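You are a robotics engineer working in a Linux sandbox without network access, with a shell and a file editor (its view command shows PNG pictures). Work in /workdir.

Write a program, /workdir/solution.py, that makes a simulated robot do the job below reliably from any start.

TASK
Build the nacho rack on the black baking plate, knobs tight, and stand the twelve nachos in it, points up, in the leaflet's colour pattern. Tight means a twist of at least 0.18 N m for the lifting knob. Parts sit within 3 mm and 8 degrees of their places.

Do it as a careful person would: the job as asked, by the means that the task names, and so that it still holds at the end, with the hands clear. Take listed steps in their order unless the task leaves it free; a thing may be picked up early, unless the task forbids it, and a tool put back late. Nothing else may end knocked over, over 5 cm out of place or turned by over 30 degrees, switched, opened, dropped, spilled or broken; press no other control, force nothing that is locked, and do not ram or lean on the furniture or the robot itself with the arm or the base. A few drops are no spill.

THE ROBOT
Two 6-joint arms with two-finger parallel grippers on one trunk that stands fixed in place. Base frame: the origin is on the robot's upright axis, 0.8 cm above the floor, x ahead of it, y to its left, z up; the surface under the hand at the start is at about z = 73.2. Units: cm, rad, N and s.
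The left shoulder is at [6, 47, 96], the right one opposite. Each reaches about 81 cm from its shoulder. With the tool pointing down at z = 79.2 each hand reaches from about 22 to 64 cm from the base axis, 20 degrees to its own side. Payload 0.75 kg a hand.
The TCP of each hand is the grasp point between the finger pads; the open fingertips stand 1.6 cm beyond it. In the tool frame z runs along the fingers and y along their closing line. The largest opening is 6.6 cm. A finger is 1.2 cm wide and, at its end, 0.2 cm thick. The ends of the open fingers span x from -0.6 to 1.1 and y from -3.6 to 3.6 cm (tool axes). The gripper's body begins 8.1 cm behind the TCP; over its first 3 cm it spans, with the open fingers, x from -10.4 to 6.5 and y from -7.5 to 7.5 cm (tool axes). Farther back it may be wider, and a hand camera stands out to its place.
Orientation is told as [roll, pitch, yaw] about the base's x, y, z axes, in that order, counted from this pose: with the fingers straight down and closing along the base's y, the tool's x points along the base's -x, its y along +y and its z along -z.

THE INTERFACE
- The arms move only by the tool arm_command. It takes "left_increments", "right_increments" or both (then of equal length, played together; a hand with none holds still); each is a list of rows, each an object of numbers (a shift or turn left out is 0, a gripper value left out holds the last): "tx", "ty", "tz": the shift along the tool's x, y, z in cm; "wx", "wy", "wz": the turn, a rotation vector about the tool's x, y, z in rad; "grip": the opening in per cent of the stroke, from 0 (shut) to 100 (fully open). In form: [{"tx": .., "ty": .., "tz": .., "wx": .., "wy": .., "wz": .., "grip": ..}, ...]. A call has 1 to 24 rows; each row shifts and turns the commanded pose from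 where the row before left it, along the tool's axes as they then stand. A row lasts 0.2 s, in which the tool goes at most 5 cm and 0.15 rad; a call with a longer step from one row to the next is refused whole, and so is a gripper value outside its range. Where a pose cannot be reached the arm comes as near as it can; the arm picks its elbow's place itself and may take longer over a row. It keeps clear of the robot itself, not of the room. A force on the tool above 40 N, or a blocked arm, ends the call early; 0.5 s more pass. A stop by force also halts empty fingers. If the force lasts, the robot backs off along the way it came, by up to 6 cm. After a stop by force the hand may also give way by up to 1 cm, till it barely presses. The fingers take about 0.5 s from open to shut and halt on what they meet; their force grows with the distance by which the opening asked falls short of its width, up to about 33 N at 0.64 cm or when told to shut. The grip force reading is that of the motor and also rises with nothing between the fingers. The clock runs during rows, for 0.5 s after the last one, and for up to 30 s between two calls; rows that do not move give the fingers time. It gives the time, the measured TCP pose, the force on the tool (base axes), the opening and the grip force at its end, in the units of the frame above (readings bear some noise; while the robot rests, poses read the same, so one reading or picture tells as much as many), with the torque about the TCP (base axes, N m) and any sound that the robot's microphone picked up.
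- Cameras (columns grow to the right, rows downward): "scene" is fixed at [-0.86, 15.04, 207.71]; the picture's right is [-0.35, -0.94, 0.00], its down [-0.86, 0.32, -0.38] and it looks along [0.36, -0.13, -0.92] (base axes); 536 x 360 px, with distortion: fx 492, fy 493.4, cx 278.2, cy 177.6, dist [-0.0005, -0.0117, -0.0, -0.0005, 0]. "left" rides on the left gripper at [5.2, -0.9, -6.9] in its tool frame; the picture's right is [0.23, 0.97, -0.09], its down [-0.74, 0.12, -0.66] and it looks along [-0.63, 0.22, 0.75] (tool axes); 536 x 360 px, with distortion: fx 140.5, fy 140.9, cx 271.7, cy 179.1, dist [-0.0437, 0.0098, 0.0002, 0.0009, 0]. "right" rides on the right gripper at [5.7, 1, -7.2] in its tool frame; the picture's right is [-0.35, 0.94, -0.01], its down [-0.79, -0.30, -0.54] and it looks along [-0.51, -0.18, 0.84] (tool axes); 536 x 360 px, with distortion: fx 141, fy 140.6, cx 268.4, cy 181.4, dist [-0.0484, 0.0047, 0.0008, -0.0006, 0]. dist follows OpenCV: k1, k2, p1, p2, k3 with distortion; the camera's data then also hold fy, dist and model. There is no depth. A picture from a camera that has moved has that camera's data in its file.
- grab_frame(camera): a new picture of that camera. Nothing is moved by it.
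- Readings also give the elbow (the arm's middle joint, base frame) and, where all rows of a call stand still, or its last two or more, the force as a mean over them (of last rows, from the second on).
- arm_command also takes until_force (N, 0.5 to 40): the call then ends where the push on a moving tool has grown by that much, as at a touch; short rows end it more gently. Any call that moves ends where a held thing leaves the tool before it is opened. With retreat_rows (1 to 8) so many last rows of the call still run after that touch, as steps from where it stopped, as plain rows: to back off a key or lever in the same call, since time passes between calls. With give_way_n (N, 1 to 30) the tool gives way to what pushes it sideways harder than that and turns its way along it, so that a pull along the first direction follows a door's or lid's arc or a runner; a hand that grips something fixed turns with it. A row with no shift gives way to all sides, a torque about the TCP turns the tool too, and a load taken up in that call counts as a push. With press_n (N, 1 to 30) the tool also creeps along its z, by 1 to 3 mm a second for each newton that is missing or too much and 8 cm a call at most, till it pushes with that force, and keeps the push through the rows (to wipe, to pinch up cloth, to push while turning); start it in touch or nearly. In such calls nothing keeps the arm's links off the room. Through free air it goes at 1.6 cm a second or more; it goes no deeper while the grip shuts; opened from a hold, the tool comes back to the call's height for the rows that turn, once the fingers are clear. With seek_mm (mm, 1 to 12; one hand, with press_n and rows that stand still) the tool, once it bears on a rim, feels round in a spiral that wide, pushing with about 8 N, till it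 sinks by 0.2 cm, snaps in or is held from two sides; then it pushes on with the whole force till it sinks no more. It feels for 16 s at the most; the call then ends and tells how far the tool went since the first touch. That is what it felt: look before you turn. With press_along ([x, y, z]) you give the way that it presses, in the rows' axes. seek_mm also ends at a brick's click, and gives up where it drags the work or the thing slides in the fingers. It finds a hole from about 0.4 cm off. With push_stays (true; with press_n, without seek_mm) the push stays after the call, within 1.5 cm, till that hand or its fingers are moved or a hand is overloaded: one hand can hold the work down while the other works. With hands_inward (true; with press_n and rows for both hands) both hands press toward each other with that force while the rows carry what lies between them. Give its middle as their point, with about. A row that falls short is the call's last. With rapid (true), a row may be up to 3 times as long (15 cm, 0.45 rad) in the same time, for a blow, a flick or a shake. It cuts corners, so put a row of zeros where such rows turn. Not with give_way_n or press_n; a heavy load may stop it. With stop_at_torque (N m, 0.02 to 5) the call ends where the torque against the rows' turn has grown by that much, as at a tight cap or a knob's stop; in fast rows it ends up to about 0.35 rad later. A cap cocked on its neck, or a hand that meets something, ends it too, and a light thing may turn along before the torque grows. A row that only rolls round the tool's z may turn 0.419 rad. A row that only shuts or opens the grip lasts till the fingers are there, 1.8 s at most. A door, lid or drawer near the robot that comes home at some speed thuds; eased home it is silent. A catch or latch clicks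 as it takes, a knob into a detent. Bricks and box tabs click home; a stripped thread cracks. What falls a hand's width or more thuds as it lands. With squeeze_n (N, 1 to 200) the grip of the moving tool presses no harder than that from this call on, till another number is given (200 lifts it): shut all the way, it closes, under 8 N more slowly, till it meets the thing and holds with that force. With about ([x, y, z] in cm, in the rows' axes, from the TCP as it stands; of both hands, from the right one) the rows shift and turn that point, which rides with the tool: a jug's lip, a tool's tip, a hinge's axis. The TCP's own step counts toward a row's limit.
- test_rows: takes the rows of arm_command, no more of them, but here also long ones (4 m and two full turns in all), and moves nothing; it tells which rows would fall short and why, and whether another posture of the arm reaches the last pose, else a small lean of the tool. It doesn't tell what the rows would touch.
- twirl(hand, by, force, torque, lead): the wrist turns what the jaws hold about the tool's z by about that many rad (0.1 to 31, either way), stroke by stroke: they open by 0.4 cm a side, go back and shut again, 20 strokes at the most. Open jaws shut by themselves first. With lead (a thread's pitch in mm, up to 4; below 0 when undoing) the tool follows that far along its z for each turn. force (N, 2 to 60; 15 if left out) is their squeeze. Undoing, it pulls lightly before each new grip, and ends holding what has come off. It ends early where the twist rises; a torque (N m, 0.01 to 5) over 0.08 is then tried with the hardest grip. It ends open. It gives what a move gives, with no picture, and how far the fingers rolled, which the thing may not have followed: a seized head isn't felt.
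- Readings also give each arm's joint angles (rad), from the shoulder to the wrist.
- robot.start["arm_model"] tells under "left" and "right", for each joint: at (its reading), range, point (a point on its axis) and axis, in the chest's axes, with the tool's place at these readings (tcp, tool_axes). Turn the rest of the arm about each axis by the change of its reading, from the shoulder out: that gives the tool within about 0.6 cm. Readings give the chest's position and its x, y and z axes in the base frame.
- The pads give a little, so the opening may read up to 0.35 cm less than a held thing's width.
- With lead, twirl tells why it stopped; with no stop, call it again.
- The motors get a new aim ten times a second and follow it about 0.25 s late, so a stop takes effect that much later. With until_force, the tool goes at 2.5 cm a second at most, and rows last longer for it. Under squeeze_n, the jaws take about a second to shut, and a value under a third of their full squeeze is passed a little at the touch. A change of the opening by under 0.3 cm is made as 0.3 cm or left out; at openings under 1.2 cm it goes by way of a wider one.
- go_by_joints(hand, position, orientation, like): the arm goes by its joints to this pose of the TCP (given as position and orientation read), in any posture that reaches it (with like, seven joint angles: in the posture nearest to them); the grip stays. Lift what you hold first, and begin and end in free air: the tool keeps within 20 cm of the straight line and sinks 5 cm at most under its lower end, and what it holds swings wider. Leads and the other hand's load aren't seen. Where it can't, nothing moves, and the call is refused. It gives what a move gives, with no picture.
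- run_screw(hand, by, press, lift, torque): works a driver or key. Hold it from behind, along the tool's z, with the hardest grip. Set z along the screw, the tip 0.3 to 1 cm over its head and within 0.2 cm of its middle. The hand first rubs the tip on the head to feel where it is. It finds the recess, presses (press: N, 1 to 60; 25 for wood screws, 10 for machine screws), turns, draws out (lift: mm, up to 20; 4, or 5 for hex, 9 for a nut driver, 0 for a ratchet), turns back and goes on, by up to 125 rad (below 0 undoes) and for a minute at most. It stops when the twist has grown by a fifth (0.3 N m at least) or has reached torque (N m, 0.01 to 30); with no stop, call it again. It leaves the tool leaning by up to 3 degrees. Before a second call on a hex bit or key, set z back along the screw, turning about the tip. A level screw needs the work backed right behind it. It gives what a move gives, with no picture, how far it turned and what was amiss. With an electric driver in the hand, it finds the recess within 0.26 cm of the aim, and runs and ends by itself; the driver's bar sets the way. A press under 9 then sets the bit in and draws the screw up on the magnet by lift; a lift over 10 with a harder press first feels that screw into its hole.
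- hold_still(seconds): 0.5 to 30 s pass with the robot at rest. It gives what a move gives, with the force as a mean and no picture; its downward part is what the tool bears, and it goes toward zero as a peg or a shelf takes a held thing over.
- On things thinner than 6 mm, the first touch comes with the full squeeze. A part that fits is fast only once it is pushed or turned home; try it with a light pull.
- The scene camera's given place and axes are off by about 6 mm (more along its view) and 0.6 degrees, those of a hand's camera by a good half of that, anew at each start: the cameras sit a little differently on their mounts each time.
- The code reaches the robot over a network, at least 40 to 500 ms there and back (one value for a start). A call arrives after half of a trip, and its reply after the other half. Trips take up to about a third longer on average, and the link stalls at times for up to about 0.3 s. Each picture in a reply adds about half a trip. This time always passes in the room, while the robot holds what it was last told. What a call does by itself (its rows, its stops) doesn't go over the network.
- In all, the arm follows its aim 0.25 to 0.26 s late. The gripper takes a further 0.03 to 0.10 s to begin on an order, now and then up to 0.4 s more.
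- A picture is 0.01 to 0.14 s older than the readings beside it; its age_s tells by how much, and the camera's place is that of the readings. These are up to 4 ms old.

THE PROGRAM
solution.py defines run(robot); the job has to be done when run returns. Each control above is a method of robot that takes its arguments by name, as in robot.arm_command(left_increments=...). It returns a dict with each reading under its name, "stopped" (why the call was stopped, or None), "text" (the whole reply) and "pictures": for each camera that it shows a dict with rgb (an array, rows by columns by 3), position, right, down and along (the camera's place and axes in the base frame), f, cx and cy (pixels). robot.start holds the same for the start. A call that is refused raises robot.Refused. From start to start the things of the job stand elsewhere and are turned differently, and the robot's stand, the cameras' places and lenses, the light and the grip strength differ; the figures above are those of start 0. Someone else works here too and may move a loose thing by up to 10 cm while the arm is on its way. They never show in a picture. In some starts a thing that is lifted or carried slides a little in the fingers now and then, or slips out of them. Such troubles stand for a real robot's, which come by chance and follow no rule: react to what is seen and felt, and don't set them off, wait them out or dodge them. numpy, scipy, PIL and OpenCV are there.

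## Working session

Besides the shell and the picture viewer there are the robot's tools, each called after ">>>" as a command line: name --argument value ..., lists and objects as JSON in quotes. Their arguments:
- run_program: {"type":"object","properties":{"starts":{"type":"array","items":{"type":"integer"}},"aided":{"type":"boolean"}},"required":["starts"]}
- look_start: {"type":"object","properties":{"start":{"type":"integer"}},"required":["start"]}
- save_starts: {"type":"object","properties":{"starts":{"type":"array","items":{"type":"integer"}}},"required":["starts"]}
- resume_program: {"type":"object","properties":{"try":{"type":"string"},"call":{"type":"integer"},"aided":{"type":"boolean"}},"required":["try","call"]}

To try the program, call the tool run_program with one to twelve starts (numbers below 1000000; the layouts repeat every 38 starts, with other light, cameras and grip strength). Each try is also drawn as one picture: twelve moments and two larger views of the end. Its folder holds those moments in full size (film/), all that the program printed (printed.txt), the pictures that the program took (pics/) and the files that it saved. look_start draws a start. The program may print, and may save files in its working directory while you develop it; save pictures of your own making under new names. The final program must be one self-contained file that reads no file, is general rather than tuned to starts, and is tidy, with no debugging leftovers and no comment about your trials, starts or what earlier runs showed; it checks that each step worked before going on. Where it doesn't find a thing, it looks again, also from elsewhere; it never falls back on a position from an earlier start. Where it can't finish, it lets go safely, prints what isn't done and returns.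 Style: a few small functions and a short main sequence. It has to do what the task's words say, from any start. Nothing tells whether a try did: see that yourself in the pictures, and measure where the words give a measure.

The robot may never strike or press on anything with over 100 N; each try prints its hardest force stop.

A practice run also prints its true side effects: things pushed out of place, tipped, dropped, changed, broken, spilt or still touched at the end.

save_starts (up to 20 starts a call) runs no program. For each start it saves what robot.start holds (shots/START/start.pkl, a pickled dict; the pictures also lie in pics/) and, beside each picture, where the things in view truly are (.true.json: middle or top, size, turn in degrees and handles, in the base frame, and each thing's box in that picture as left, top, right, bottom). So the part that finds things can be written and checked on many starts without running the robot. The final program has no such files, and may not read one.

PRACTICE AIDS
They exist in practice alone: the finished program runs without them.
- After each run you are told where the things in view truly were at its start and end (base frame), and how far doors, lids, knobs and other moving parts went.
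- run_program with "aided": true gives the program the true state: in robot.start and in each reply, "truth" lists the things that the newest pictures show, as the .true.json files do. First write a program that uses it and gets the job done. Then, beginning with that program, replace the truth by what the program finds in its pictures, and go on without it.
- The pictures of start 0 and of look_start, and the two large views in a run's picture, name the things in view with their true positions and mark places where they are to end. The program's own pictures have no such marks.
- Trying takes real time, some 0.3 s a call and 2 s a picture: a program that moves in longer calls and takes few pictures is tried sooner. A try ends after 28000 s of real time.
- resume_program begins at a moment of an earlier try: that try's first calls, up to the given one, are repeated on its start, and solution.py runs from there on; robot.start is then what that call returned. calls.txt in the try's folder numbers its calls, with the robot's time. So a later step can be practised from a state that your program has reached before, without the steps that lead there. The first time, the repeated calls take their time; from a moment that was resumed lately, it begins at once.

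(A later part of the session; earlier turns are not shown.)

```bash
cd /workdir && cat src/c_vision.py && cat exp/base.py && cat solution.py | tail -60
```

```text
# ---------------------------------------------------------------- pictures

def camera_pose(picture):
    pose = shift(*picture["position"])
    u, _, v = np.linalg.svd(np.stack([picture["right"], picture["down"], picture["along"]], 1))
    pose[:3, :3] = u @ v
    return pose


class View:
    """A picture, with its colours balanced on the table's green."""

    def __init__(self, picture):
        self.picture = picture
        self.rgb = cv2.GaussianBlur(np.float32(picture["rgb"]), (0, 0), 0.6)
        self.size = np.array(self.rgb.shape[1::-1])
        self.pose = camera_pose(picture)

    def project(self, points):
        """Pixels of points in the camera's frame; those outside the lens' field go far off."""
        lens = self.picture
        k1, k2, p1, p2, k3 = lens["dist"]
        depth = np.maximum(points[..., 2], 1e-3)
        x, y = points[..., 0] / depth, points[..., 1] / depth
        r = x * x + y * y
        gain = 1 + r * (k1 + r * (k2 + r * k3))
        u = lens["f"] * (x * gain + 2 * p1 * x * y + p2 * (r + 2 * x * x)) + lens["cx"]
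        v = lens["fy"] * (y * gain + p1 * (r + 2 * y * y) + 2 * p2 * x * y) + lens["cy"]
        sound = (r < 6) & (1 + r * (3 * k1 + r * (5 * k2 + 7 * r * k3)) > 0.3)
        return np.where(sound[..., None], np.stack([u, v], -1), -1000.0)

    def within(self, pixels, border=3):
        return ((pixels >= border) & (pixels < self.size - 1 - border)).all(-1)

    def sample(self, pixels):
        return cv2.remap(self.rgb, np.float32(pixels), None, cv2.INTER_LINEAR, borderMode=cv2.BORDER_REPLICATE)

    def balance(self, pixels):
        colours = self.sample(pixels[None])[0] + 1
        colours = colours[colours[:, 1] > 30]
        if len(colours) < 20:
            self.rgb /= 110
            return
        green = colours[:, 1] / colours[:, 0] + 0.3 * np.minimum(colours[:, 1] / colours[:, 2], 1.4)
        low, high = np.percentile(green, (55, 92))
        table = np.median(colours[(green >= low) & (green <= high)], axis=0)
        self.rgb *= np.float32((0.78, 1.0, 0.8)) / table


def crossed(planes, eye, points):
    """Which of the lines from the eye to the points pass through a convex body."""
    start = planes[:, :3] @ eye + planes[:, 3]
    rate = (points - eye) @ planes[:, :3].T
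    at = -start / np.where(abs(rate) < 1e-9, 1e-9, rate)
    enter = np.where(rate <= -1e-9, at, 0).max(1)
    leave = np.where(rate > -1e-9, at, 1).min(1)
    return np.maximum(enter, 0) < np.minimum(leave, 1)


class Match:
    """Fits a shape's edges to a view, near a pose and within that pose's covariance.

    The result is a step in the shape's own axes, followed by a change of scale.
    """
    ACROSS = np.arange(-3.5, 3.6, 0.5)

    def __init__(self, view, shape, pose, scale, covariance, hidden):
        self.view, self.shape, self.start, self.scale, self.hidden = view, shape, pose, scale, hidden
        self.step, self.quality, self.count = np.zeros(7), 0.0, 0
        self.covariance = covariance + 1e-10 * np.eye(7)
        self.prior = inv(self.covariance)
        if self.choose_edges():
            self.search(1.0)
            self.search(0.25)
        for width in (1.2, 0.7, 0.45):
            if (width < 1 or self.choose_edges()) and self.count:
                self.refine(width)

    @property
    def pose(self):
        return self.start @ frame(self.step[:6])

    def choose_edges(self):
        rows = self.shape.edges
        sight = (inv(self.pose) @ self.view.pose)[:3, 3] - rows[:, :3] * self.scale
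        self.rows = rows[((sight * rows[:, 6:9]).sum(1) > 0) & ((sight * rows[:, 9:12]).sum(1) < 0)]
        pixels, _, _, room = self.lay_out()
        self.rows = self.rows[self.view.within(pixels) & (room > 1.2)]
        self.rows = self.rows[~self.hidden(apply(self.pose, self.rows[:, :3] * self.scale))]
        self.count = len(self.rows) if len(self.rows) >= 8 else 0
        return self.count

    def lay_out(self):
        """The edges' pixels, their outward normals, how a step moves them and their room in pixels."""
        rows, size, project = self.rows, self.scale + self.step[6], self.view.project
        seen = inv(self.view.pose) @ self.pose
        points = apply(seen, rows[:, :3] * size)
        pixels = project(points)
        rate = (project(points[:, None] + 1e-3 * seen[:3, :3].T) - pixels[:, None]) * 1e3
        along = np.einsum("nij,ni->nj", rate, np.cross(rows[:, 6:9], rows[:, 3:6]))
        normal = along[:, ::-1] * (-1, 1) / (norm(along, axis=1)[:, None] + 1e-9)
        slope = np.einsum("nij,nj->ni", rate, normal)
        moves = np.c_[slope, np.cross(rows[:, :3] * size, slope), (rows[:, :3] * slope).sum(1)]
        is_rim = (rows[:, 6:9] * rows[:, 9:12]).sum(1) < -0.999
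        room = rows[:, 12] * np.where(is_rim, abs((slope * rows[:, 3:6]).sum(1)), norm(slope, axis=1))
        return pixels, normal, moves, room

    def drops(self, pixels, normal, across):
        """How much the shape's colour falls off at distances across each edge."""
        line = pixels[:, None] + across[:, None] * normal[:, None]
        side = (normal[:, ::-1] * (-1, 1))[:, None]
        level = sum(self.view.sample(line + k * side) for k in (-1, 0, 1)) @ self.shape.tint / 3
        return -np.gradient(level, across, axis=1)

    def search(self, share):
        """Looks through a wide uncertainty with ever narrower clouds of trial steps."""
        pixels, normal, moves, _ = (part[::1 + self.count // 120] for part in self.lay_out())
        cloud = self.covariance * share ** 2
        doubt = np.percentile(np.sqrt(((moves @ cloud) * moves).sum(1)), 90)
        if doubt < 0.8:
            return
        span = int(min(3 * doubt + 4, 70))
        score = np.tanh(self.drops(pixels, normal, np.arange(-span, span + 1.0)) / 0.12).clip(0) ** 2
        chance, mean = np.random.default_rng(0), np.zeros(7)
        for blur in np.geomspace(max(doubt / 4, 1.0), 0.8, 6):
            soft = cv2.GaussianBlur(score, (2 * int(3 * blur) + 1, 1), blur) * np.sqrt(blur)
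            steps = mean + chance.standard_normal((500, 7)) @ np.linalg.cholesky(cloud).T
            at = np.rint(steps @ moves.T + span).astype(int).clip(0, 2 * span)
            whole = steps + self.step
            worth = 60 * soft[np.arange(len(soft)), at].mean(1) - 0.5 * ((whole @ self.prior) * whole).sum(1)
            best = steps[np.argsort(-worth)[:30]]
            mean, cloud = best[:10].mean(0), np.cov(best.T) + 0.05 * cloud
        self.step += mean

    def refine(self, width):
        pixels, normal, moves, _ = self.lay_out()
        drop = self.drops(pixels, normal, self.ACROSS)
        before, here, after = drop[:, :-2], drop[:, 1:-1], drop[:, 2:]
        peaks = here * (here >= before) * (here > after) * np.exp(-0.5 * (self.ACROSS[1:-1] / (2.5 * width)) ** 2)
        at = np.arange(len(drop)), peaks.argmax(1)
        bend = np.maximum(2 * here[at] - before[at] - after[at], 1e-6)
        offset = self.ACROSS[1:-1][at[1]] + 0.25 * (after[at] - before[at]) / bend
        clear = ((here[at] * (peaks[at] > 0) - 0.025) / 0.035).clip(0, 1)
        aim = offset + moves @ self.step
        for _ in range(3):
            weight = clear / (1 + ((aim - moves @ self.step) / width) ** 2) ** 2
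            weight = weight / (0.3 ** 2 * (1 + weight.sum() / 40))
            common = (weight @ moves) / (weight.sum() + 1 / 0.2 ** 2)
            lever = (moves - common).T * weight
            self.information, self.pull = lever @ moves, lever @ aim
            self.step = np.linalg.solve(self.information + self.prior, self.pull)
        self.fits = clear * (abs(aim - moves @ self.step) < 0.8)
        self.quality = self.fits.mean()


import numpy as np, pickle, time
from scipy.spatial.transform import Rotation as Ro
R0=np.diag([-1.,1,-1])
np.set_printoptions(precision=2,suppress=True,linewidth=200)
SG={'left':-1,'right':1}
def Rz(a): c,s=np.cos(a),np.sin(a); return np.array([[c,-s,0],[s,c,0],[0,0,1]])
def Ry(a): c,s=np.cos(a),np.sin(a); return np.array([[c,0,s],[0,1,0],[-s,0,c]])
def shoulder(h): return np.array([6,-47*SG[h],96.])
def joints(s,h):
    q=np.array(s[h+'_joint angles'])[[0,1,3,4,5,6]]; q[[0,3,5]]*=SG[h]; return q
def fk(h,q):
    A=Rz(q[0])@Ry(q[1]); B=A@Ry(q[2]); C=B@Rz(q[3])@Ry(q[4])@Rz(q[5])
    return shoulder(h)+A@[5.955,0,30]+B@[0,0,30]+C@[0,0,19.97],C
def ik(h,p,R):
    w=p-R[:,2]*19.97-shoulder(h); az=np.arctan2(w[1],w[0]); r=np.hypot(w[0],w[1]); d=np.linalg.norm(w)
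    a=np.hypot(5.955,30); b=30; off=np.arctan2(5.955,30)
    if d>a+b: return None
    q1=np.arctan2(r,w[2])-np.arccos((a*a+d*d-b*b)/(2*a*d))-off
    q2=np.pi-np.arccos((a*a+b*b-d*d)/(2*a*b))+off
    M=(Rz(az)@Ry(q1+q2)).T@R
    return np.array([az,q1,q2,np.arctan2(M[1,2],M[0,2]),np.arccos(M[2,2]),np.arctan2(M[2,1],-M[2,0])])
def reach(h,p,R): return np.linalg.norm(p-R[:,2]*19.97-shoulder(h))
def pose(s,h): return np.array(s[h+'_position'],float), Ro.from_euler('xyz',s[h+'_orientation']).as_matrix()@R0
def down(yaw,pitch=0,roll=0): return Ro.from_euler('yxz',[pitch,roll,yaw],degrees=True).as_matrix()@R0
class Rig:
    def __init__(s,robot):
        s.r=robot; s.st=robot.start; s.cmd={h:pose(s.st,h) for h in SG}; s.log=[]; s.pics=[]
    def move(s,h,p=None,R=None,grip=None,still=0,step=4.0,say=False,**kw):
        p0,Ra=s.cmd[h]; p=p0 if p is None else np.array(p,float); R=Ra if R is None else R
        qa,qb=ik(h,p0,Ra),ik(h,p,R)
        if qb is None: print('unreachable',h,p); return s.st
        w=Ro.from_matrix(Ra.T@R).as_rotvec()
        if abs(qa[5]-qb[5])>2.0:
            pm,Rm=fk(h,(qa+qb)/2); s.move(h,pm,Rm); return s.move(h,p,R,grip,still,step,say,**kw)
        n=max(1,int(np.ceil(max(np.linalg.norm(p-p0)/step,np.linalg.norm(w)/0.14))))
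        rows=[];Rc=Ra
        for i in range(n):
            t=Rc.T@(p-p0)/n
            r=dict(zip(['tx','ty','tz','wx','wy','wz'],map(float,np.r_[t,w/n])))
            if grip is not None: r['grip']=grip
            rows.append(r); Rc=Rc@Ro.from_rotvec(w/n).as_matrix()
        rows+=[{'tx':0.0}]*still
        for k in range(0,len(rows),24): r=s.r.arm_command(**{h+'_increments':rows[k:k+24]},**kw)
        s.cmd[h]=(p,R); s.st=r
        q,Q=pose(r,h)
        s.log.append(dict(h=h,cmd=(p,R),r={k:v for k,v in r.items() if k not in('truth','text')}))
        if say or r['stopped']: print(h,'cmd',p,'err',q-p,'F',r[h+'_ft_force'],'w',r[h+'_width'],r[h+'_gripper_force'],'t',r['time_s'],r['stopped'])
        return r
    def pic(s,c,tag=''):
        r=s.r.grab_frame(camera=c)
        s.pics.append(dict(cam=c,tag=tag,pic=r['pictures'][c],truth=r.get('truth'),st={k:v for k,v in s.st.items() if k not in('truth','text','pictures')},cmd=dict(s.cmd)))
        return r
    def save(s): pickle.dump(dict(log=s.log,pics=s.pics),open('log.pkl','wb'))
def hit(P,u,v,z):
    d=P['along']+P['right']*(u-P['cx'])/P['f']+P['down']*(v-P['cy'])/P['fy']
    return P['position']+d*(z-P['position'][2])/d[2]
def goto(g,h,p,R,**kw):
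    p=np.array(p,float); g.move(h,p,R,**kw)
    for k in range(2): g.move(h,g.cmd[h][0]+(p-pose(g.st,h)[0]),R,say=k==1)
def joints(s,h):
    q=np.array(s[h+'_joint angles'])[[0,1,3,4,5,6]]; q[[0,3,5]]*=SG[h]; return q
def fk(h,q):
    A=Rz(q[0])@Ry(q[1]); B=A@Ry(q[2]); C=B@Rz(q[3])@Ry(q[4])@Rz(q[5])
    return shoulder(h)+A@[5.955,0,30]+B@[0,0,30]+C@[0,0,19.97],C
def ik(h,p,R):
    w=p-R[:,2]*19.97-shoulder(h); az=np.arctan2(w[1],w[0]); r=np.hypot(w[0],w[1]); d=np.linalg.norm(w)
    a=np.hypot(5.955,30); b=30; off=np.arctan2(5.955,30)
    if d>a+b: return None
    q1=np.arctan2(r,w[2])-np.arccos((a*a+d*d-b*b)/(2*a*d))-off
    q2=np.pi-np.arccos((a*a+b*b-d*d)/(2*a*b))+off
    M=(Rz(az)@Ry(q1+q2)).T@R
    return np.array([az,q1,q2,np.arctan2(M[1,2],M[0,2]),np.arccos(M[2,2]),np.arctan2(M[2,1],-M[2,0])])
def reach(h,p,R): return np.linalg.norm(p-R[:,2]*19.97-shoulder(h))
def pose(s,h): return np.array(s[h+'_position'],float), Ro.from_euler('xyz',s[h+'_orientation']).as_matrix()@R0
def down(yaw,pitch=0,roll=0): return Ro.from_euler('yxz',[pitch,roll,yaw],degrees=True).as_matrix()@R0
class Rig:
    def __init__(s,robot):
        s.r=robot; s.st=robot.start; s.cmd={h:pose(s.st,h) for h in SG}; s.log=[]; s.pics=[]
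    def move(s,h,p=None,R=None,grip=None,still=0,step=4.0,say=False,**kw):
        p0,Ra=s.cmd[h]; p=p0 if p is None else np.array(p,float); R=Ra if R is None else R
        qa,qb=ik(h,p0,Ra),ik(h,p,R)
        if qb is None: print('unreachable',h,p); return s.st
        w=Ro.from_matrix(Ra.T@R).as_rotvec()
        if abs(qa[5]-qb[5])>2.0:
            pm,Rm=fk(h,(qa+qb)/2); s.move(h,pm,Rm); return s.move(h,p,R,grip,still,step,say,**kw)
        n=max(1,int(np.ceil(max(np.linalg.norm(p-p0)/step,np.linalg.norm(w)/0.14))))
        rows=[];Rc=Ra
        for i in range(n):
            t=Rc.T@(p-p0)/n
            r=dict(zip(['tx','ty','tz','wx','wy','wz'],map(float,np.r_[t,w/n])))
            if grip is not None: r['grip']=grip
            rows.append(r); Rc=Rc@Ro.from_rotvec(w/n).as_matrix()
        rows+=[{'tx':0.0}]*still
        for k in range(0,len(rows),24): r=s.r.arm_command(**{h+'_increments':rows[k:k+24]},**kw)
        s.cmd[h]=(p,R); s.st=r
        q,Q=pose(r,h)
        s.log.append(dict(h=h,cmd=(p,R),r={k:v for k,v in r.items() if k not in('truth','text')}))
        if say or r['stopped']: print(h,'cmd',p,'err',q-p,'F',r[h+'_ft_force'],'w',r[h+'_width'],r[h+'_gripper_force'],'t',r['time_s'],r['stopped'])
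        return r
    def pic(s,c,tag=''):
        r=s.r.grab_frame(camera=c)
        s.pics.append(dict(cam=c,tag=tag,pic=r['pictures'][c],truth=r.get('truth'),st={k:v for k,v in s.st.items() if k not in('truth','text','pictures')},cmd=dict(s.cmd)))
        return r
    def save(s): pickle.dump(dict(log=s.log,pics=s.pics),open('log.pkl','wb'))
def hit(P,u,v,z):
    d=P['along']+P['right']*(u-P['cx'])/P['f']+P['down']*(v-P['cy'])/P['fy']
    return P['position']+d*(z-P['position'][2])/d[2]
def goto(g,h,p,R,**kw):
    p=np.array(p,float); g.move(h,p,R,**kw)
    for k in range(2): g.move(h,g.cmd[h][0]+(p-pose(g.st,h)[0]),R,say=k==1)
def run(robot):
    g=Rig(robot); z=74
    for h in SG: g.move(h,[32,-SG[h]*40,100],down(0))
    g.pic('scene')
    for h in SG:
        s=-SG[h]
        for x,y,dz,yaw,tilt in [(44,8,20,-70,-10),(46,22,20,-20,-25),(30,16,18,-10,0),(42,36,18,-85,0),(48,38,18,0,0),(36,42,18,65,0)]:
            g.move(h,[x,s*y,z+dz],down(s*yaw,tilt),still=1); g.pic(h)
    g.save()
```

```bash
cd /workdir && cat exp/err2.py exp/fric.py | head -150; ls runs/006_start0 runs/006_start0/pics; cat mont.py tr.py
```

```text
import sys; sys.path.insert(0,'/workdir/exp')
from base import *
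from scipy.optimize import least_squares
ex=lambda w:Ro.from_rotvec(w).as_matrix()
def pred(v,x):
    cam=v['cam']; c,C=v['read']; p,R=pose(v['st'],cam); q=joints(v['st'],cam); qc=ik(cam,*v['cmd'][cam])
    grav=np.array([0,np.sin(q[1]+.2)*.6+np.sin(q[1]+q[2])*.4,np.sin(q[1]+q[2]),0,0,0])
    A=Rz(q[0])@Ry(q[1]+q[2]); tq=np.cross(R[:,2]-.2*R[:,0],[0,0,-1]); grav[3]=tq@A[:,2]; grav[4]=tq@(A@Rz(q[3]))[:,1]; grav[5]=tq@R[:,2]
    dq=x[6:12]+x[18:24]*grav+x[24:30]*np.tanh((q-qc)/.01)
    p0,Ra=fk(cam,q); p1,Rb=fk(cam,q+dq); B=ex(x[15:18]); dR=B@Rb@Ra.T
    pt=p+(p1-p0)+x[12:15]+np.cross(x[15:18],p-shoulder(cam))
    return pt+dR@(c-p+R@x[:3]),dR@R@ex(x[3:6])@R.T@C,pt
sig0=np.r_[[.3]*3,[.005]*3,[.01]*3,[.04]*3,[.5]*3,[.01]*3,[.02]*6,[.01]*6]
for run in ['004_start21','004_start19','004_start11']:
    D=pickle.load(open(f'exp/{run}.pkl','rb'))
    for cam in ['left','right']:
        V=[v for v in D if v['cam']==cam and v['good']>0.75 and np.sqrt(np.trace(v['cov'][3:,3:]))<0.006]
        print(run,cam,len(V))
        for nm,use in (('joints',np.r_[0:12]),('+shift',np.r_[0:15]),('+grav',np.r_[0:15,18:24]),('all',np.r_[0:30])):
            def errs(y):
                x=np.zeros(30); x[use]=y; out=[]
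                for v in V:
                    c,C,pt=pred(v,x); t,T=v['true']; w=Ro.from_matrix(T@C.T).as_rotvec(); out.append(np.r_[t-c+np.cross(w,pt-c),w])
                return np.array(out)
            r=least_squares(lambda y:np.r_[(errs(y)/[.04,.04,.04,.002,.002,.002]).ravel(),y/sig0[use]],np.zeros(len(use)),loss='soft_l1')
            e=errs(r.x); x=np.zeros(30); x[use]=r.x
            print('  %-7s'%nm,e[:,:3].std(0),np.degrees(e[:,3:].std(0)),*(['mount',x[:3],np.degrees(x[3:6]),'dq',np.degrees(x[6:12])] if nm in('joints','+shift') else []),*([x[12:15]] if nm=='+shift' else []),*([np.degrees(x[15:])] if nm=='all' else []))
import sys; sys.path.insert(0,'exp')
from base import *
for run in ['004_start11','004_start21','004_start19']:
    L=pickle.load(open(f'runs/{run}/log.pkl','rb'))['log']
    for h in SG:
        E=[l for l in L if l['h']==h]
        qc=np.array([ik(h,*l['cmd']) for l in E]); qm=np.array([joints(l['r'],h) for l in E])
        e=(qm-qc)*1000; dq=np.diff(qm,axis=0,prepend=qm[:1])*1000
        sel=slice(-31,-1)
        print(run,h)
        for nm,sel in (('far',slice(1,-32)),('near',slice(-31,-1))):
            print(' ',nm,' | '.join('%5.1f±%.1f %5.1f±%.1f'%(e[sel,j][dq[sel,j]>3].mean(),e[sel,j][dq[sel,j]>3].std(),e[sel,j][dq[sel,j]<-3].mean(),e[sel,j][dq[sel,j]<-3].std()) for j in range(6)))
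        if run=='004_start11' and h=='left':
            for k in range(-31,-13): print(np.round(dq[k]).astype(int),np.round(e[k]).astype(int))
runs/006_start0:
calls.txt
film
film.png
log.pkl
pics
printed.txt
solution.py

runs/006_start0/pics:
000_left.json
000_left.png
000_right.json
000_right.png
000_scene.json
000_scene.png
003_scene.json
003_scene.png
005_left.json
005_left.png
008_left.json
008_left.png
010_left.json
010_left.png
013_left.json
013_left.png
015_left.json
015_left.png
018_left.json
018_left.png
020_right.json
020_right.png
023_right.json
023_right.png
025_right.json
025_right.png
028_right.json
028_right.png
030_right.json
030_right.png
033_right.json
033_right.png
import cv2, numpy as np, sys
def mont(files,out='v/a.png',cols=3,f=1.0):
    ims=[]
    for p in files:
        im=cv2.imread(p) if isinstance(p,str) else p
        im=cv2.resize(im,None,fx=f,fy=f,interpolation=cv2.INTER_CUBIC if f>=1 else cv2.INTER_AREA)
        if isinstance(p,str): cv2.putText(im,p.split('/')[-1][:-4],(3,14),0,0.5,(0,255,255),1)
        ims.append(im)
    while len(ims)%cols: ims.append(np.zeros_like(ims[0]))
    cv2.imwrite(out,np.vstack([np.hstack(ims[i:i+cols]) for i in range(0,len(ims),cols)]))
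if __name__=='__main__':
    mont(sys.argv[4:],sys.argv[1],int(sys.argv[2]),float(sys.argv[3]))
import json,glob
def truth(i):
    out={}
    for c in ['scene','left','right']:
        for t in json.load(open(f'/workdir/shots/{i}/pics/000_{c}.true.json'))['things']:
            out[(t['name'],tuple(t.get('centre',t.get('top',[]))))]=t
    return list(out.values())
```

View /workdir/start0/pics/000_scene.png

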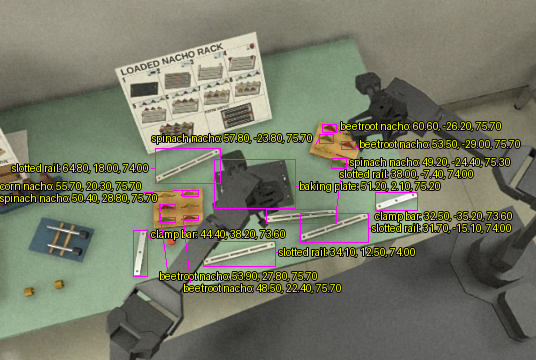

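```bash
cd /workdir && python mont.py v/a.png 3 1.0 runs/006_start0/pics/0{05,08,10,13,15,18}_left.png runs/006_start0/pics/0{20,23,25,28,30,33}_right.png && python mont.py v/b.png 3 1.0 runs/006_start*/pics/003_scene.png
```

```text
(no output)
```

View /workdir/v/a.png

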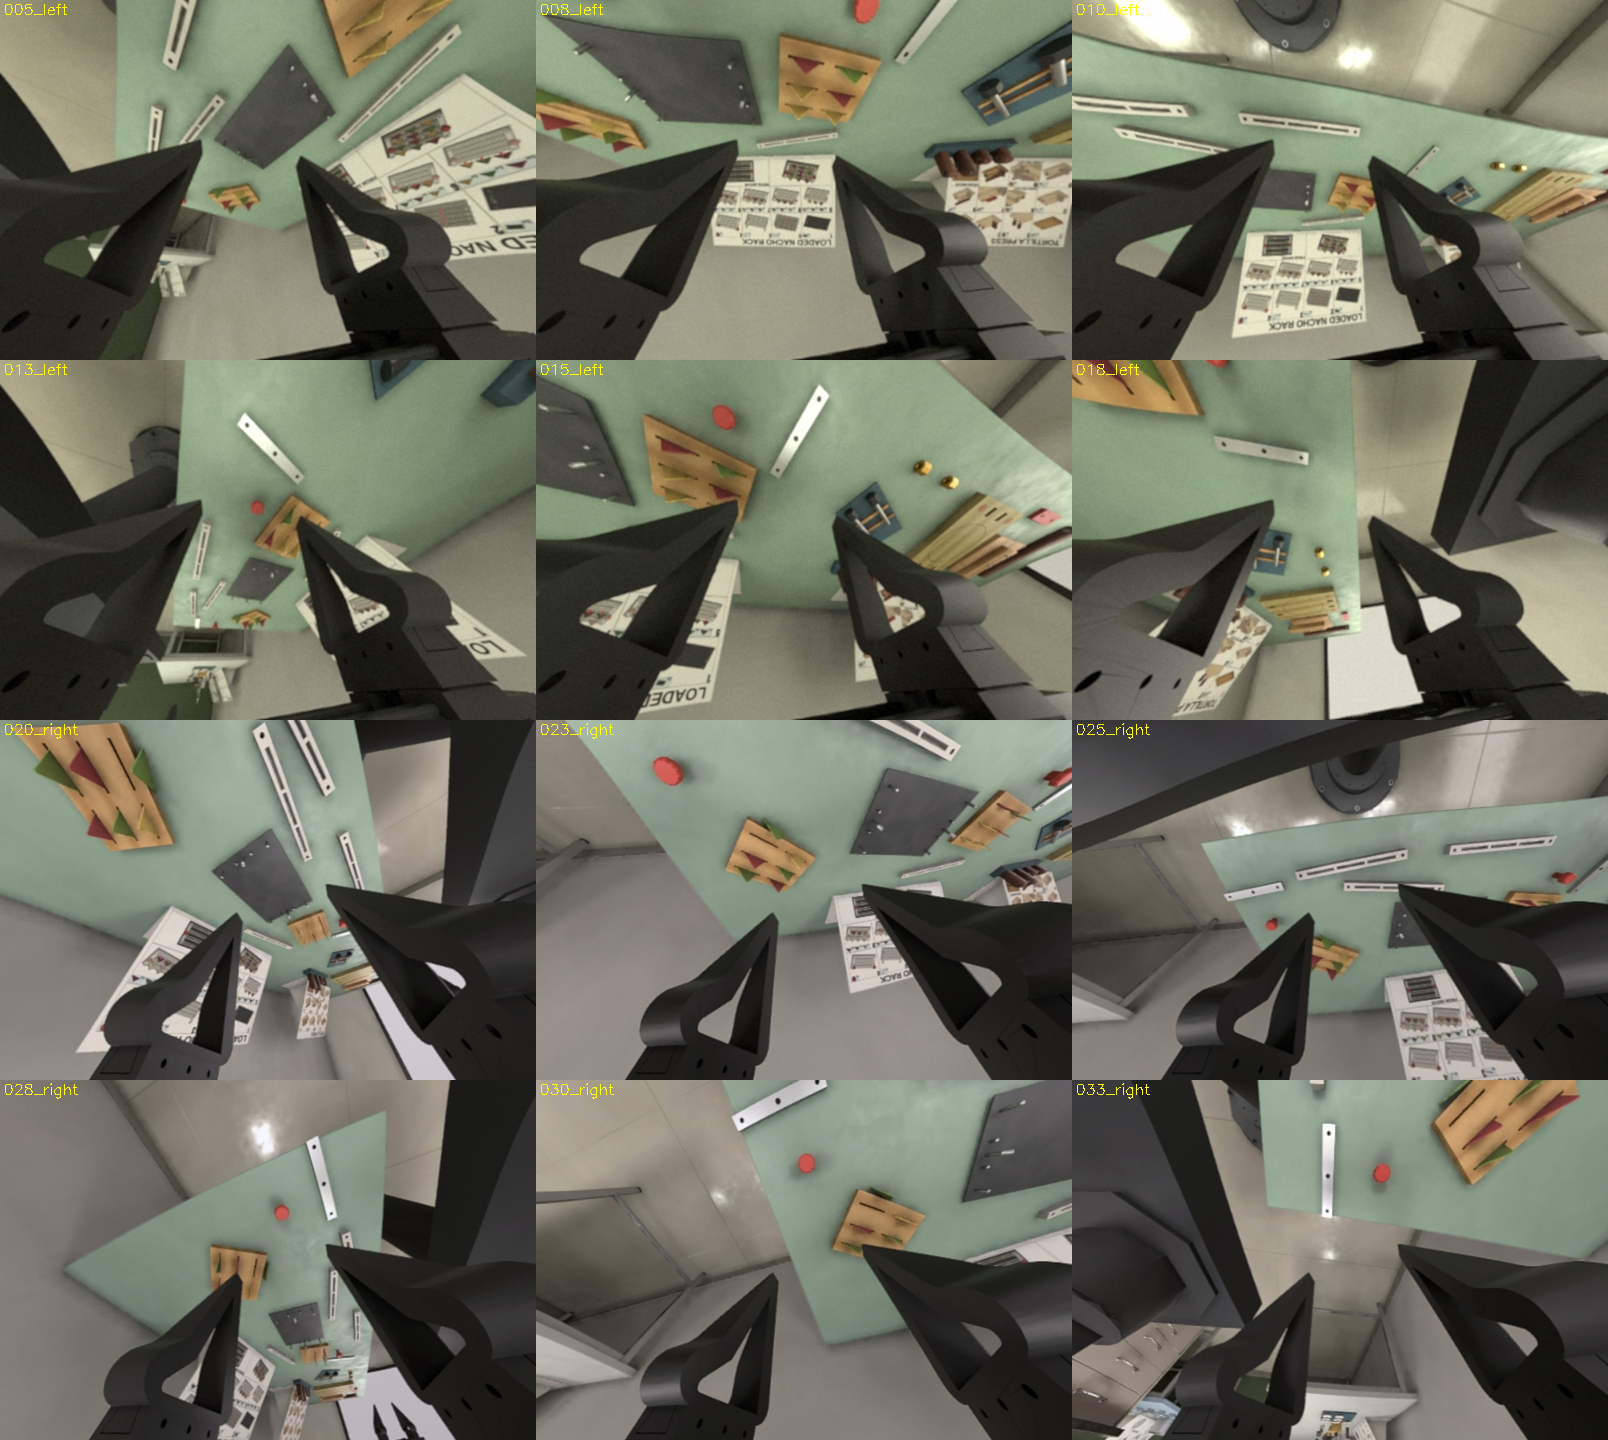

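View /workdir/v/b.png

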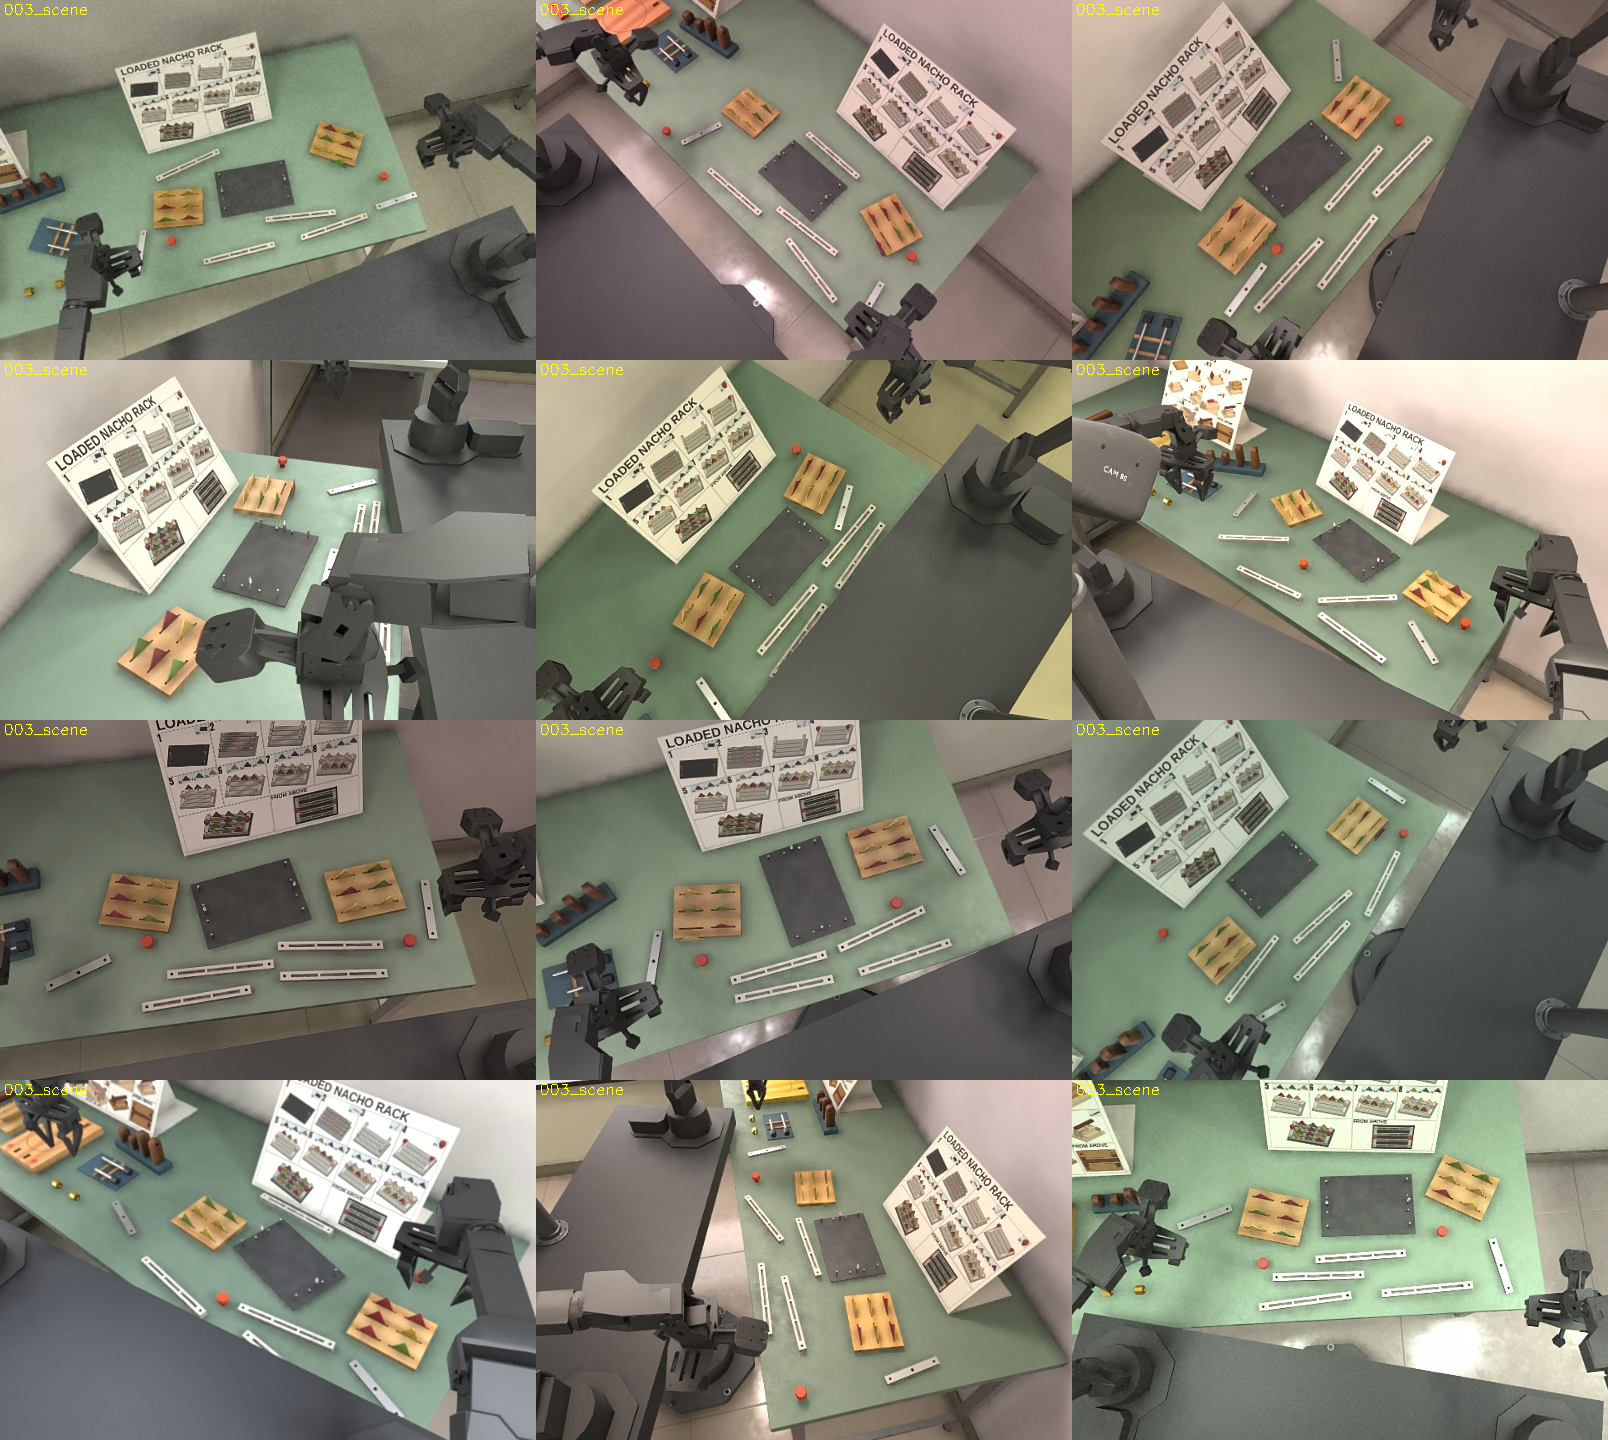

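```bash
cd /workdir && cat exp/fitfinger.py | head -60; cat exp/fitparts.py | head -80; python - <<'E'
import pickle,numpy as np
L=pickle.load(open('runs/006_start0/log.pkl','rb'))
p=L['pics'][1]
print({k:(v if k!='rgb' else v.shape) for k,v in p['pic'].items()})
print(p['st']); print(p['truth'][:3] if isinstance(p['truth'],list) else p['truth'])
E
```

```text
from fitshape import *
np.set_printoptions(precision=3)
def bary(C,P):
    W=np.zeros((len(P),len(C))); pairs=np.array(list(itertools.combinations(range(len(C)),2))); A,B=C[pairs[:,0]],C[pairs[:,1]]; d=B-A
    for i,p in enumerate(P):
        t=np.clip(((p-A)*d).sum(1)/((d*d).sum(1)+1e-12),0,1); k=np.argmin(norm(A+t[:,None]*d-p,axis=1)+1e-7*norm(d,axis=1)); W[i,pairs[k]]=1-t[k],t[k]
    return W
def measure(view,shape,pose,scale,hidden,r):
    m=Match.__new__(Match); m.view,m.shape,m.start,m.scale,m.hidden=view,shape,pose,scale,hidden; m.step=np.zeros(7)
    if not m.choose_edges(): return None
    px,n,_,_=m.lay_out(); t=np.arange(-r-1,r+1.1,.5); d=m.drops(px,n,t); k=(d[:,1:-1]*np.exp(-.5*(t[1:-1]/r)**2)*(d[:,1:-1]>=d[:,:-2])*(d[:,1:-1]>d[:,2:])).argmax(1)+1; a=np.arange(len(k))
    off=t[k]+np.clip(.25*(d[a,k+1]-d[a,k-1])/np.maximum(2*d[a,k]-d[a,k+1]-d[a,k-1],1e-6),-.5,.5); ok=d[a,k]>.04
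    return m.rows[ok],(px+off[:,None]*n)[ok],n[ok],ok.mean()
if __name__=='__main__':
    data=[]
    for j,((run,cam),m) in enumerate(MOUNT.items()):
        A=[v for v in pickle.load(open(f'runs/004_start{run}/log.pkl','rb'))['pics'] if v['cam']==cam]
        for k in (0,2):
            V=A[k::4]; v=V[0]; P=dict(v['pic']); P['rgb']=np.mean([v['pic']['rgb'] for v in V],0); view=View(P); view.rgb/=110
            M=np.mean([inv(T(*base.pose(v['st'],cam)))@camera_pose(v['pic']) for v in V],0); M[:3,3]+=m[:3]; M[:3,:3]=turn(*np.radians(m[3:]))[:3,:3]@M[:3,:3]
            data.append((j,view,M,np.mean([v['st'][cam+'_width'] for v in V])))
    g0=np.array([-.6,.65,0.06,.2,1.6,-1.2,1.2,0.15,1.8]); x=np.r_[g0,np.zeros(36)]
    for r in (6,5,3,2,2):
        obs=[]
        for j,view,M,w in data:
            view.pose=M@frame(x[9+6*j:15+6*j])
            for s in (1,-1):
                C=finger(x,s); E=np.array(outline(C,1,.15)); sh=Shape('f',E[E[:,2]>-1.49],[C],(0,-1,0))
                rows,px,n,_=measure(view,sh,shift(0,s*w/2,0),1,lambda p:np.zeros(len(p),bool),r); obs.append((j,view,M,w,s,bary(C,rows[:,:3]),px,n))
        def res(x):
            out=[((view.project(apply(inv(M@frame(x[9+6*j:15+6*j])),W@finger(x,s)+[0,s*w/2,0]))-px)*n).sum(1)/.4 for j,view,M,w,s,W,px,n in obs]
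            return np.r_[np.concatenate(out),x[9:]/np.tile([.04]*3+[.0015]*3,6),(x[:9]-g0)/[.2,.2,.2,.2,.02,.4,.4,.4,.6]]
        R=least_squares(res,x,loss='soft_l1'); x=R.x; print(x[:9],np.median(abs(R.fun[:-45]))*.4)
    print(x[9:].reshape(6,6))
from fitfinger import *
def nacho(g):
    c=np.array([[i*x,j*g[3],z] for x,z in ((g[0]-g[2]/2,0),(g[0],g[2]*.866),(g[2]/2,g[1])) for i in(1,-1) for j in(1,-1)])
    return c,outline(c,1,.35),[c]
def board(g):
    c=box(g[0],g[1],g[5],g[2]); C=[c]; E=outline(c,2,1.)
    for x,y in grid((-1,1),(-1,0,1)):
        o=oblong(x*g[3],y*g[4],g[6],g[7],g[2])[::-1]; C.append(o); E+=[e for e in rim(o,.3,.5) if abs(e[0]-x*g[3])>2.3]
    return np.vstack(C),E,[c]
def knob(g):
    a=np.vstack([circle(0,r,z,16) for r,z in ((g[0],g[1]),(g[0],g[2]-g[4]),(g[0]-g[4],g[2]))]); b=np.vstack([circle(0,g[3],z,16) for z in (0,g[1])])
    return np.vstack([a,b]),outline(a,1,.3)+outline(b,1,.3),[a,b]
def plate(g):
    c=np.vstack([box(g[0],g[1],g[2],g[3]),box(g[0]-.2,g[1]-.2,g[4],g[5])]); return c,outline(c,3,1.),[c]
TINT={'beetroot nacho':(.45,-1,0),'spinach nacho':(-.5,.9,-1.1),'corn nacho':(-.35,1,-1.3)}
sets={k:[] for k in ('nacho','board','knob','plate')}
for run,s,kn in (('11',1.019,[(276.6,338.2),(250,172)]),('21',.977,[(119,305),(260,93)]),('19',.9743,[(347,228)])):
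    V=pickle.load(open(f'runs/004_start{run}/log.pkl','rb'))['pics']; D=pickle.load(open(f'exp/004_start{run}.pkl','rb'))
    TT={tuple(t['centre']):t for v in V for t in v['truth']}.values(); pl=[t for t in TT if 'plate' in t['name']][0]; h=pl['foot_top_z'][0]
    N=[t for t in TT if 'nacho' in t['name']]; po=lambda t:shift(*t['centre'][:2],t['foot_top_z'][0])@turn(z=t['yaw']*DEG)
    views=[]
    for v,d in zip(V,D):
        if d['good']>.8 and np.sqrt(np.trace(d['cov'][3:,3:]))<0.004:
            w=View(v['pic']); w.pose=T(*d['true']); px=w.project(apply(inv(w.pose),grid(range(25,60,2),range(-35,45,2),[h]))); w.mask=ba.fingermask(v); w.balance(px[w.within(px)]); w.picture.pop('rgb'); views.append(w)
    for t in N: sets['nacho'].append((views,po(t),s,TINT[t['name']],h+1.55*s if t['foot_top_z'][0]>h+.2 else 0))
    for sg in (1,-1):
        B=[t for t in N if sg*(t['centre'][1]-pl['centre'][1])>0 and t['foot_top_z'][0]>h+.2]
        if len(B)==6: sets['board'].append((views,shift(*np.mean([t['centre'][:2] for t in B],0),h)@turn(z=B[0]['yaw']*DEG),s,(.9,-.5,-.3),0))
    P=dict(V[0]['pic']); P['position']=D[0]['true'][0]; P['right'],P['down'],P['along']=D[0]['true'][1].T
    for u in kn: sets['knob'].append((views,shift(*base.hit(P,*u,h)),s,(.45,-1,0),0))
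    sets['plate'].append((views,po(pl),s,(.4,-1,.4),0))
for name,fn,g0,sg in (('nacho',nacho,[2.53,4.42,.14,.12],.1),('board',board,[7.5,6,1.45,3.6,4,0,2.7,.16],.1),('knob',knob,[1.28,1.5,2.9,.65,.15],.15),('plate',plate,[11.5,7.8,.15,.45,0,.6],.1)):
    S=sets[name]; k=len(g0); x=np.r_[g0,np.zeros(3*len(S))]; P=lambda x,j:S[j][1]@frame([*x[k+3*j:k+3*j+2],0,0,0,x[k+3*j+2]])
    for r in (5,4,2,2):
        C,E,B=fn(x); obs=[]
        for j,(views,_,s,tint,zmin) in enumerate(S):
            sh=Shape(name,E,B,tint)
            for w in views:
                if norm(w.pose[:3,3]-S[j][1][:3,3])/w.picture['f']>(.2 if name!='nacho' else .13): continue
                def hid(p):
                    u=w.project(apply(inv(w.pose),p)).astype(int); q=apply(inv(P(x,j)),p)/s; e=(inv(P(x,j))@w.pose)[:3,3]/s
                    return (w.mask[u[:,1],u[:,0]]>0)|(p[:,2]<zmin)|np.any([crossed(pl+[0,0,0,.02],e,q) for pl in sh.planes],0)
                m=measure(w,sh,P(x,j),s,hid,r)
                if m and m[3]>.6: obs.append((j,w,bary(C,m[0][:,:3])*s,m[1],m[2]))
        from unittest import mock
        def res(x):
            with mock.patch.dict(globals(),outline=lambda *a:[],rim=lambda *a:[]): C=fn(x)[0]
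            Ps=[P(x,j) for j in range(len(S))]
            return np.r_[np.concatenate([((w.project(apply(inv(w.pose)@Ps[j],W@C))-px)*n).sum(1)/.4 for j,w,W,px,n in obs]),(x[:k]-g0)/sg,x[k:]/np.tile([.3,.3,.03],len(S))]
        R=least_squares(res,x,loss='cauchy',max_nfev=8); x=R.x
    print(name,x[:k],len(obs),np.percentile(abs(R.fun),[50,75,90])*.4)
{'position': array([ 40.8 ,  13.88, 100.01]), 'right': array([0.8221, 0.5668, 0.0539]), 'down': array([ 0.3207, -0.5391,  0.7788]), 'along': array([ 0.4705, -0.6229, -0.625 ]), 'f': 140.5, 'cx': 271.7, 'cy': 179.1, 'fy': 140.9, 'dist': array([-0.0437,  0.0098,  0.0002,  0.0009,  0.    ]), 'model': 'radial', 'age_s': 0.017, 'rgb': (360, 536, 3)}
{'stopped': None, 'time_s': 7.3, 'left_position': [43.82, 8.17, 94.18], 'left_orientation': [0.004, -0.176, -1.218], 'left_ft_force': [-5.5, 5.1, -2.6], 'left_moment': [-0.03, -0.09, 0.01], 'left_width': 6.61, 'left_gripper_force': 0.0, 'left_joint angles': [0.771, 0.574, 0.0, 1.133, 0.077, 1.274, -0.464], 'left_elbow': [21.3, 32.09, 117.92], 'right_position': [31.92, -39.74, 99.96], 'right_orientation': [0.002, 0.003, 0.002], 'right_ft_force': [4.3, 0.8, 0.7], 'right_moment': [-0.09, 0.12, -0.04], 'right_width': 6.61, 'right_gripper_force': 0.1, 'right_joint angles': [0.271, -0.271, 0.0, 2.061, 0.003, 1.354, 0.267], 'right_elbow': [3.81, -47.6, 126.51], "left joints allow a turn about the tool's z of": [2.443, -3.491], 'chest position': [0.01, 0.01, 95.99], 'chest axes': [[1.0, 0.0, 0.0], [0.0, 1.0, 0.0], [0.0, 0.0, 1.0]]}
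[{'name': 'baking plate', 'centre': [51.2, 2.1, 75.2], 'size': [21.4, 14.5, 4.0], 'yaw': -100.0, 'tilt': 0, 'foot_top_z': [73.2, 77.2]}, {'name': 'slotted rail', 'centre': [34.1, 12.5, 74.0], 'size': [20.1, 1.7, 1.5], 'yaw': -96.0, 'tilt': 0, 'foot_top_z': [73.2, 74.7]}, {'name': 'slotted rail', 'centre': [31.7, -15.1, 74.0], 'size': [20.1, 1.7, 1.5], 'yaw': -92.0, 'tilt': 0, 'foot_top_z': [73.2, 74.7]}]
```

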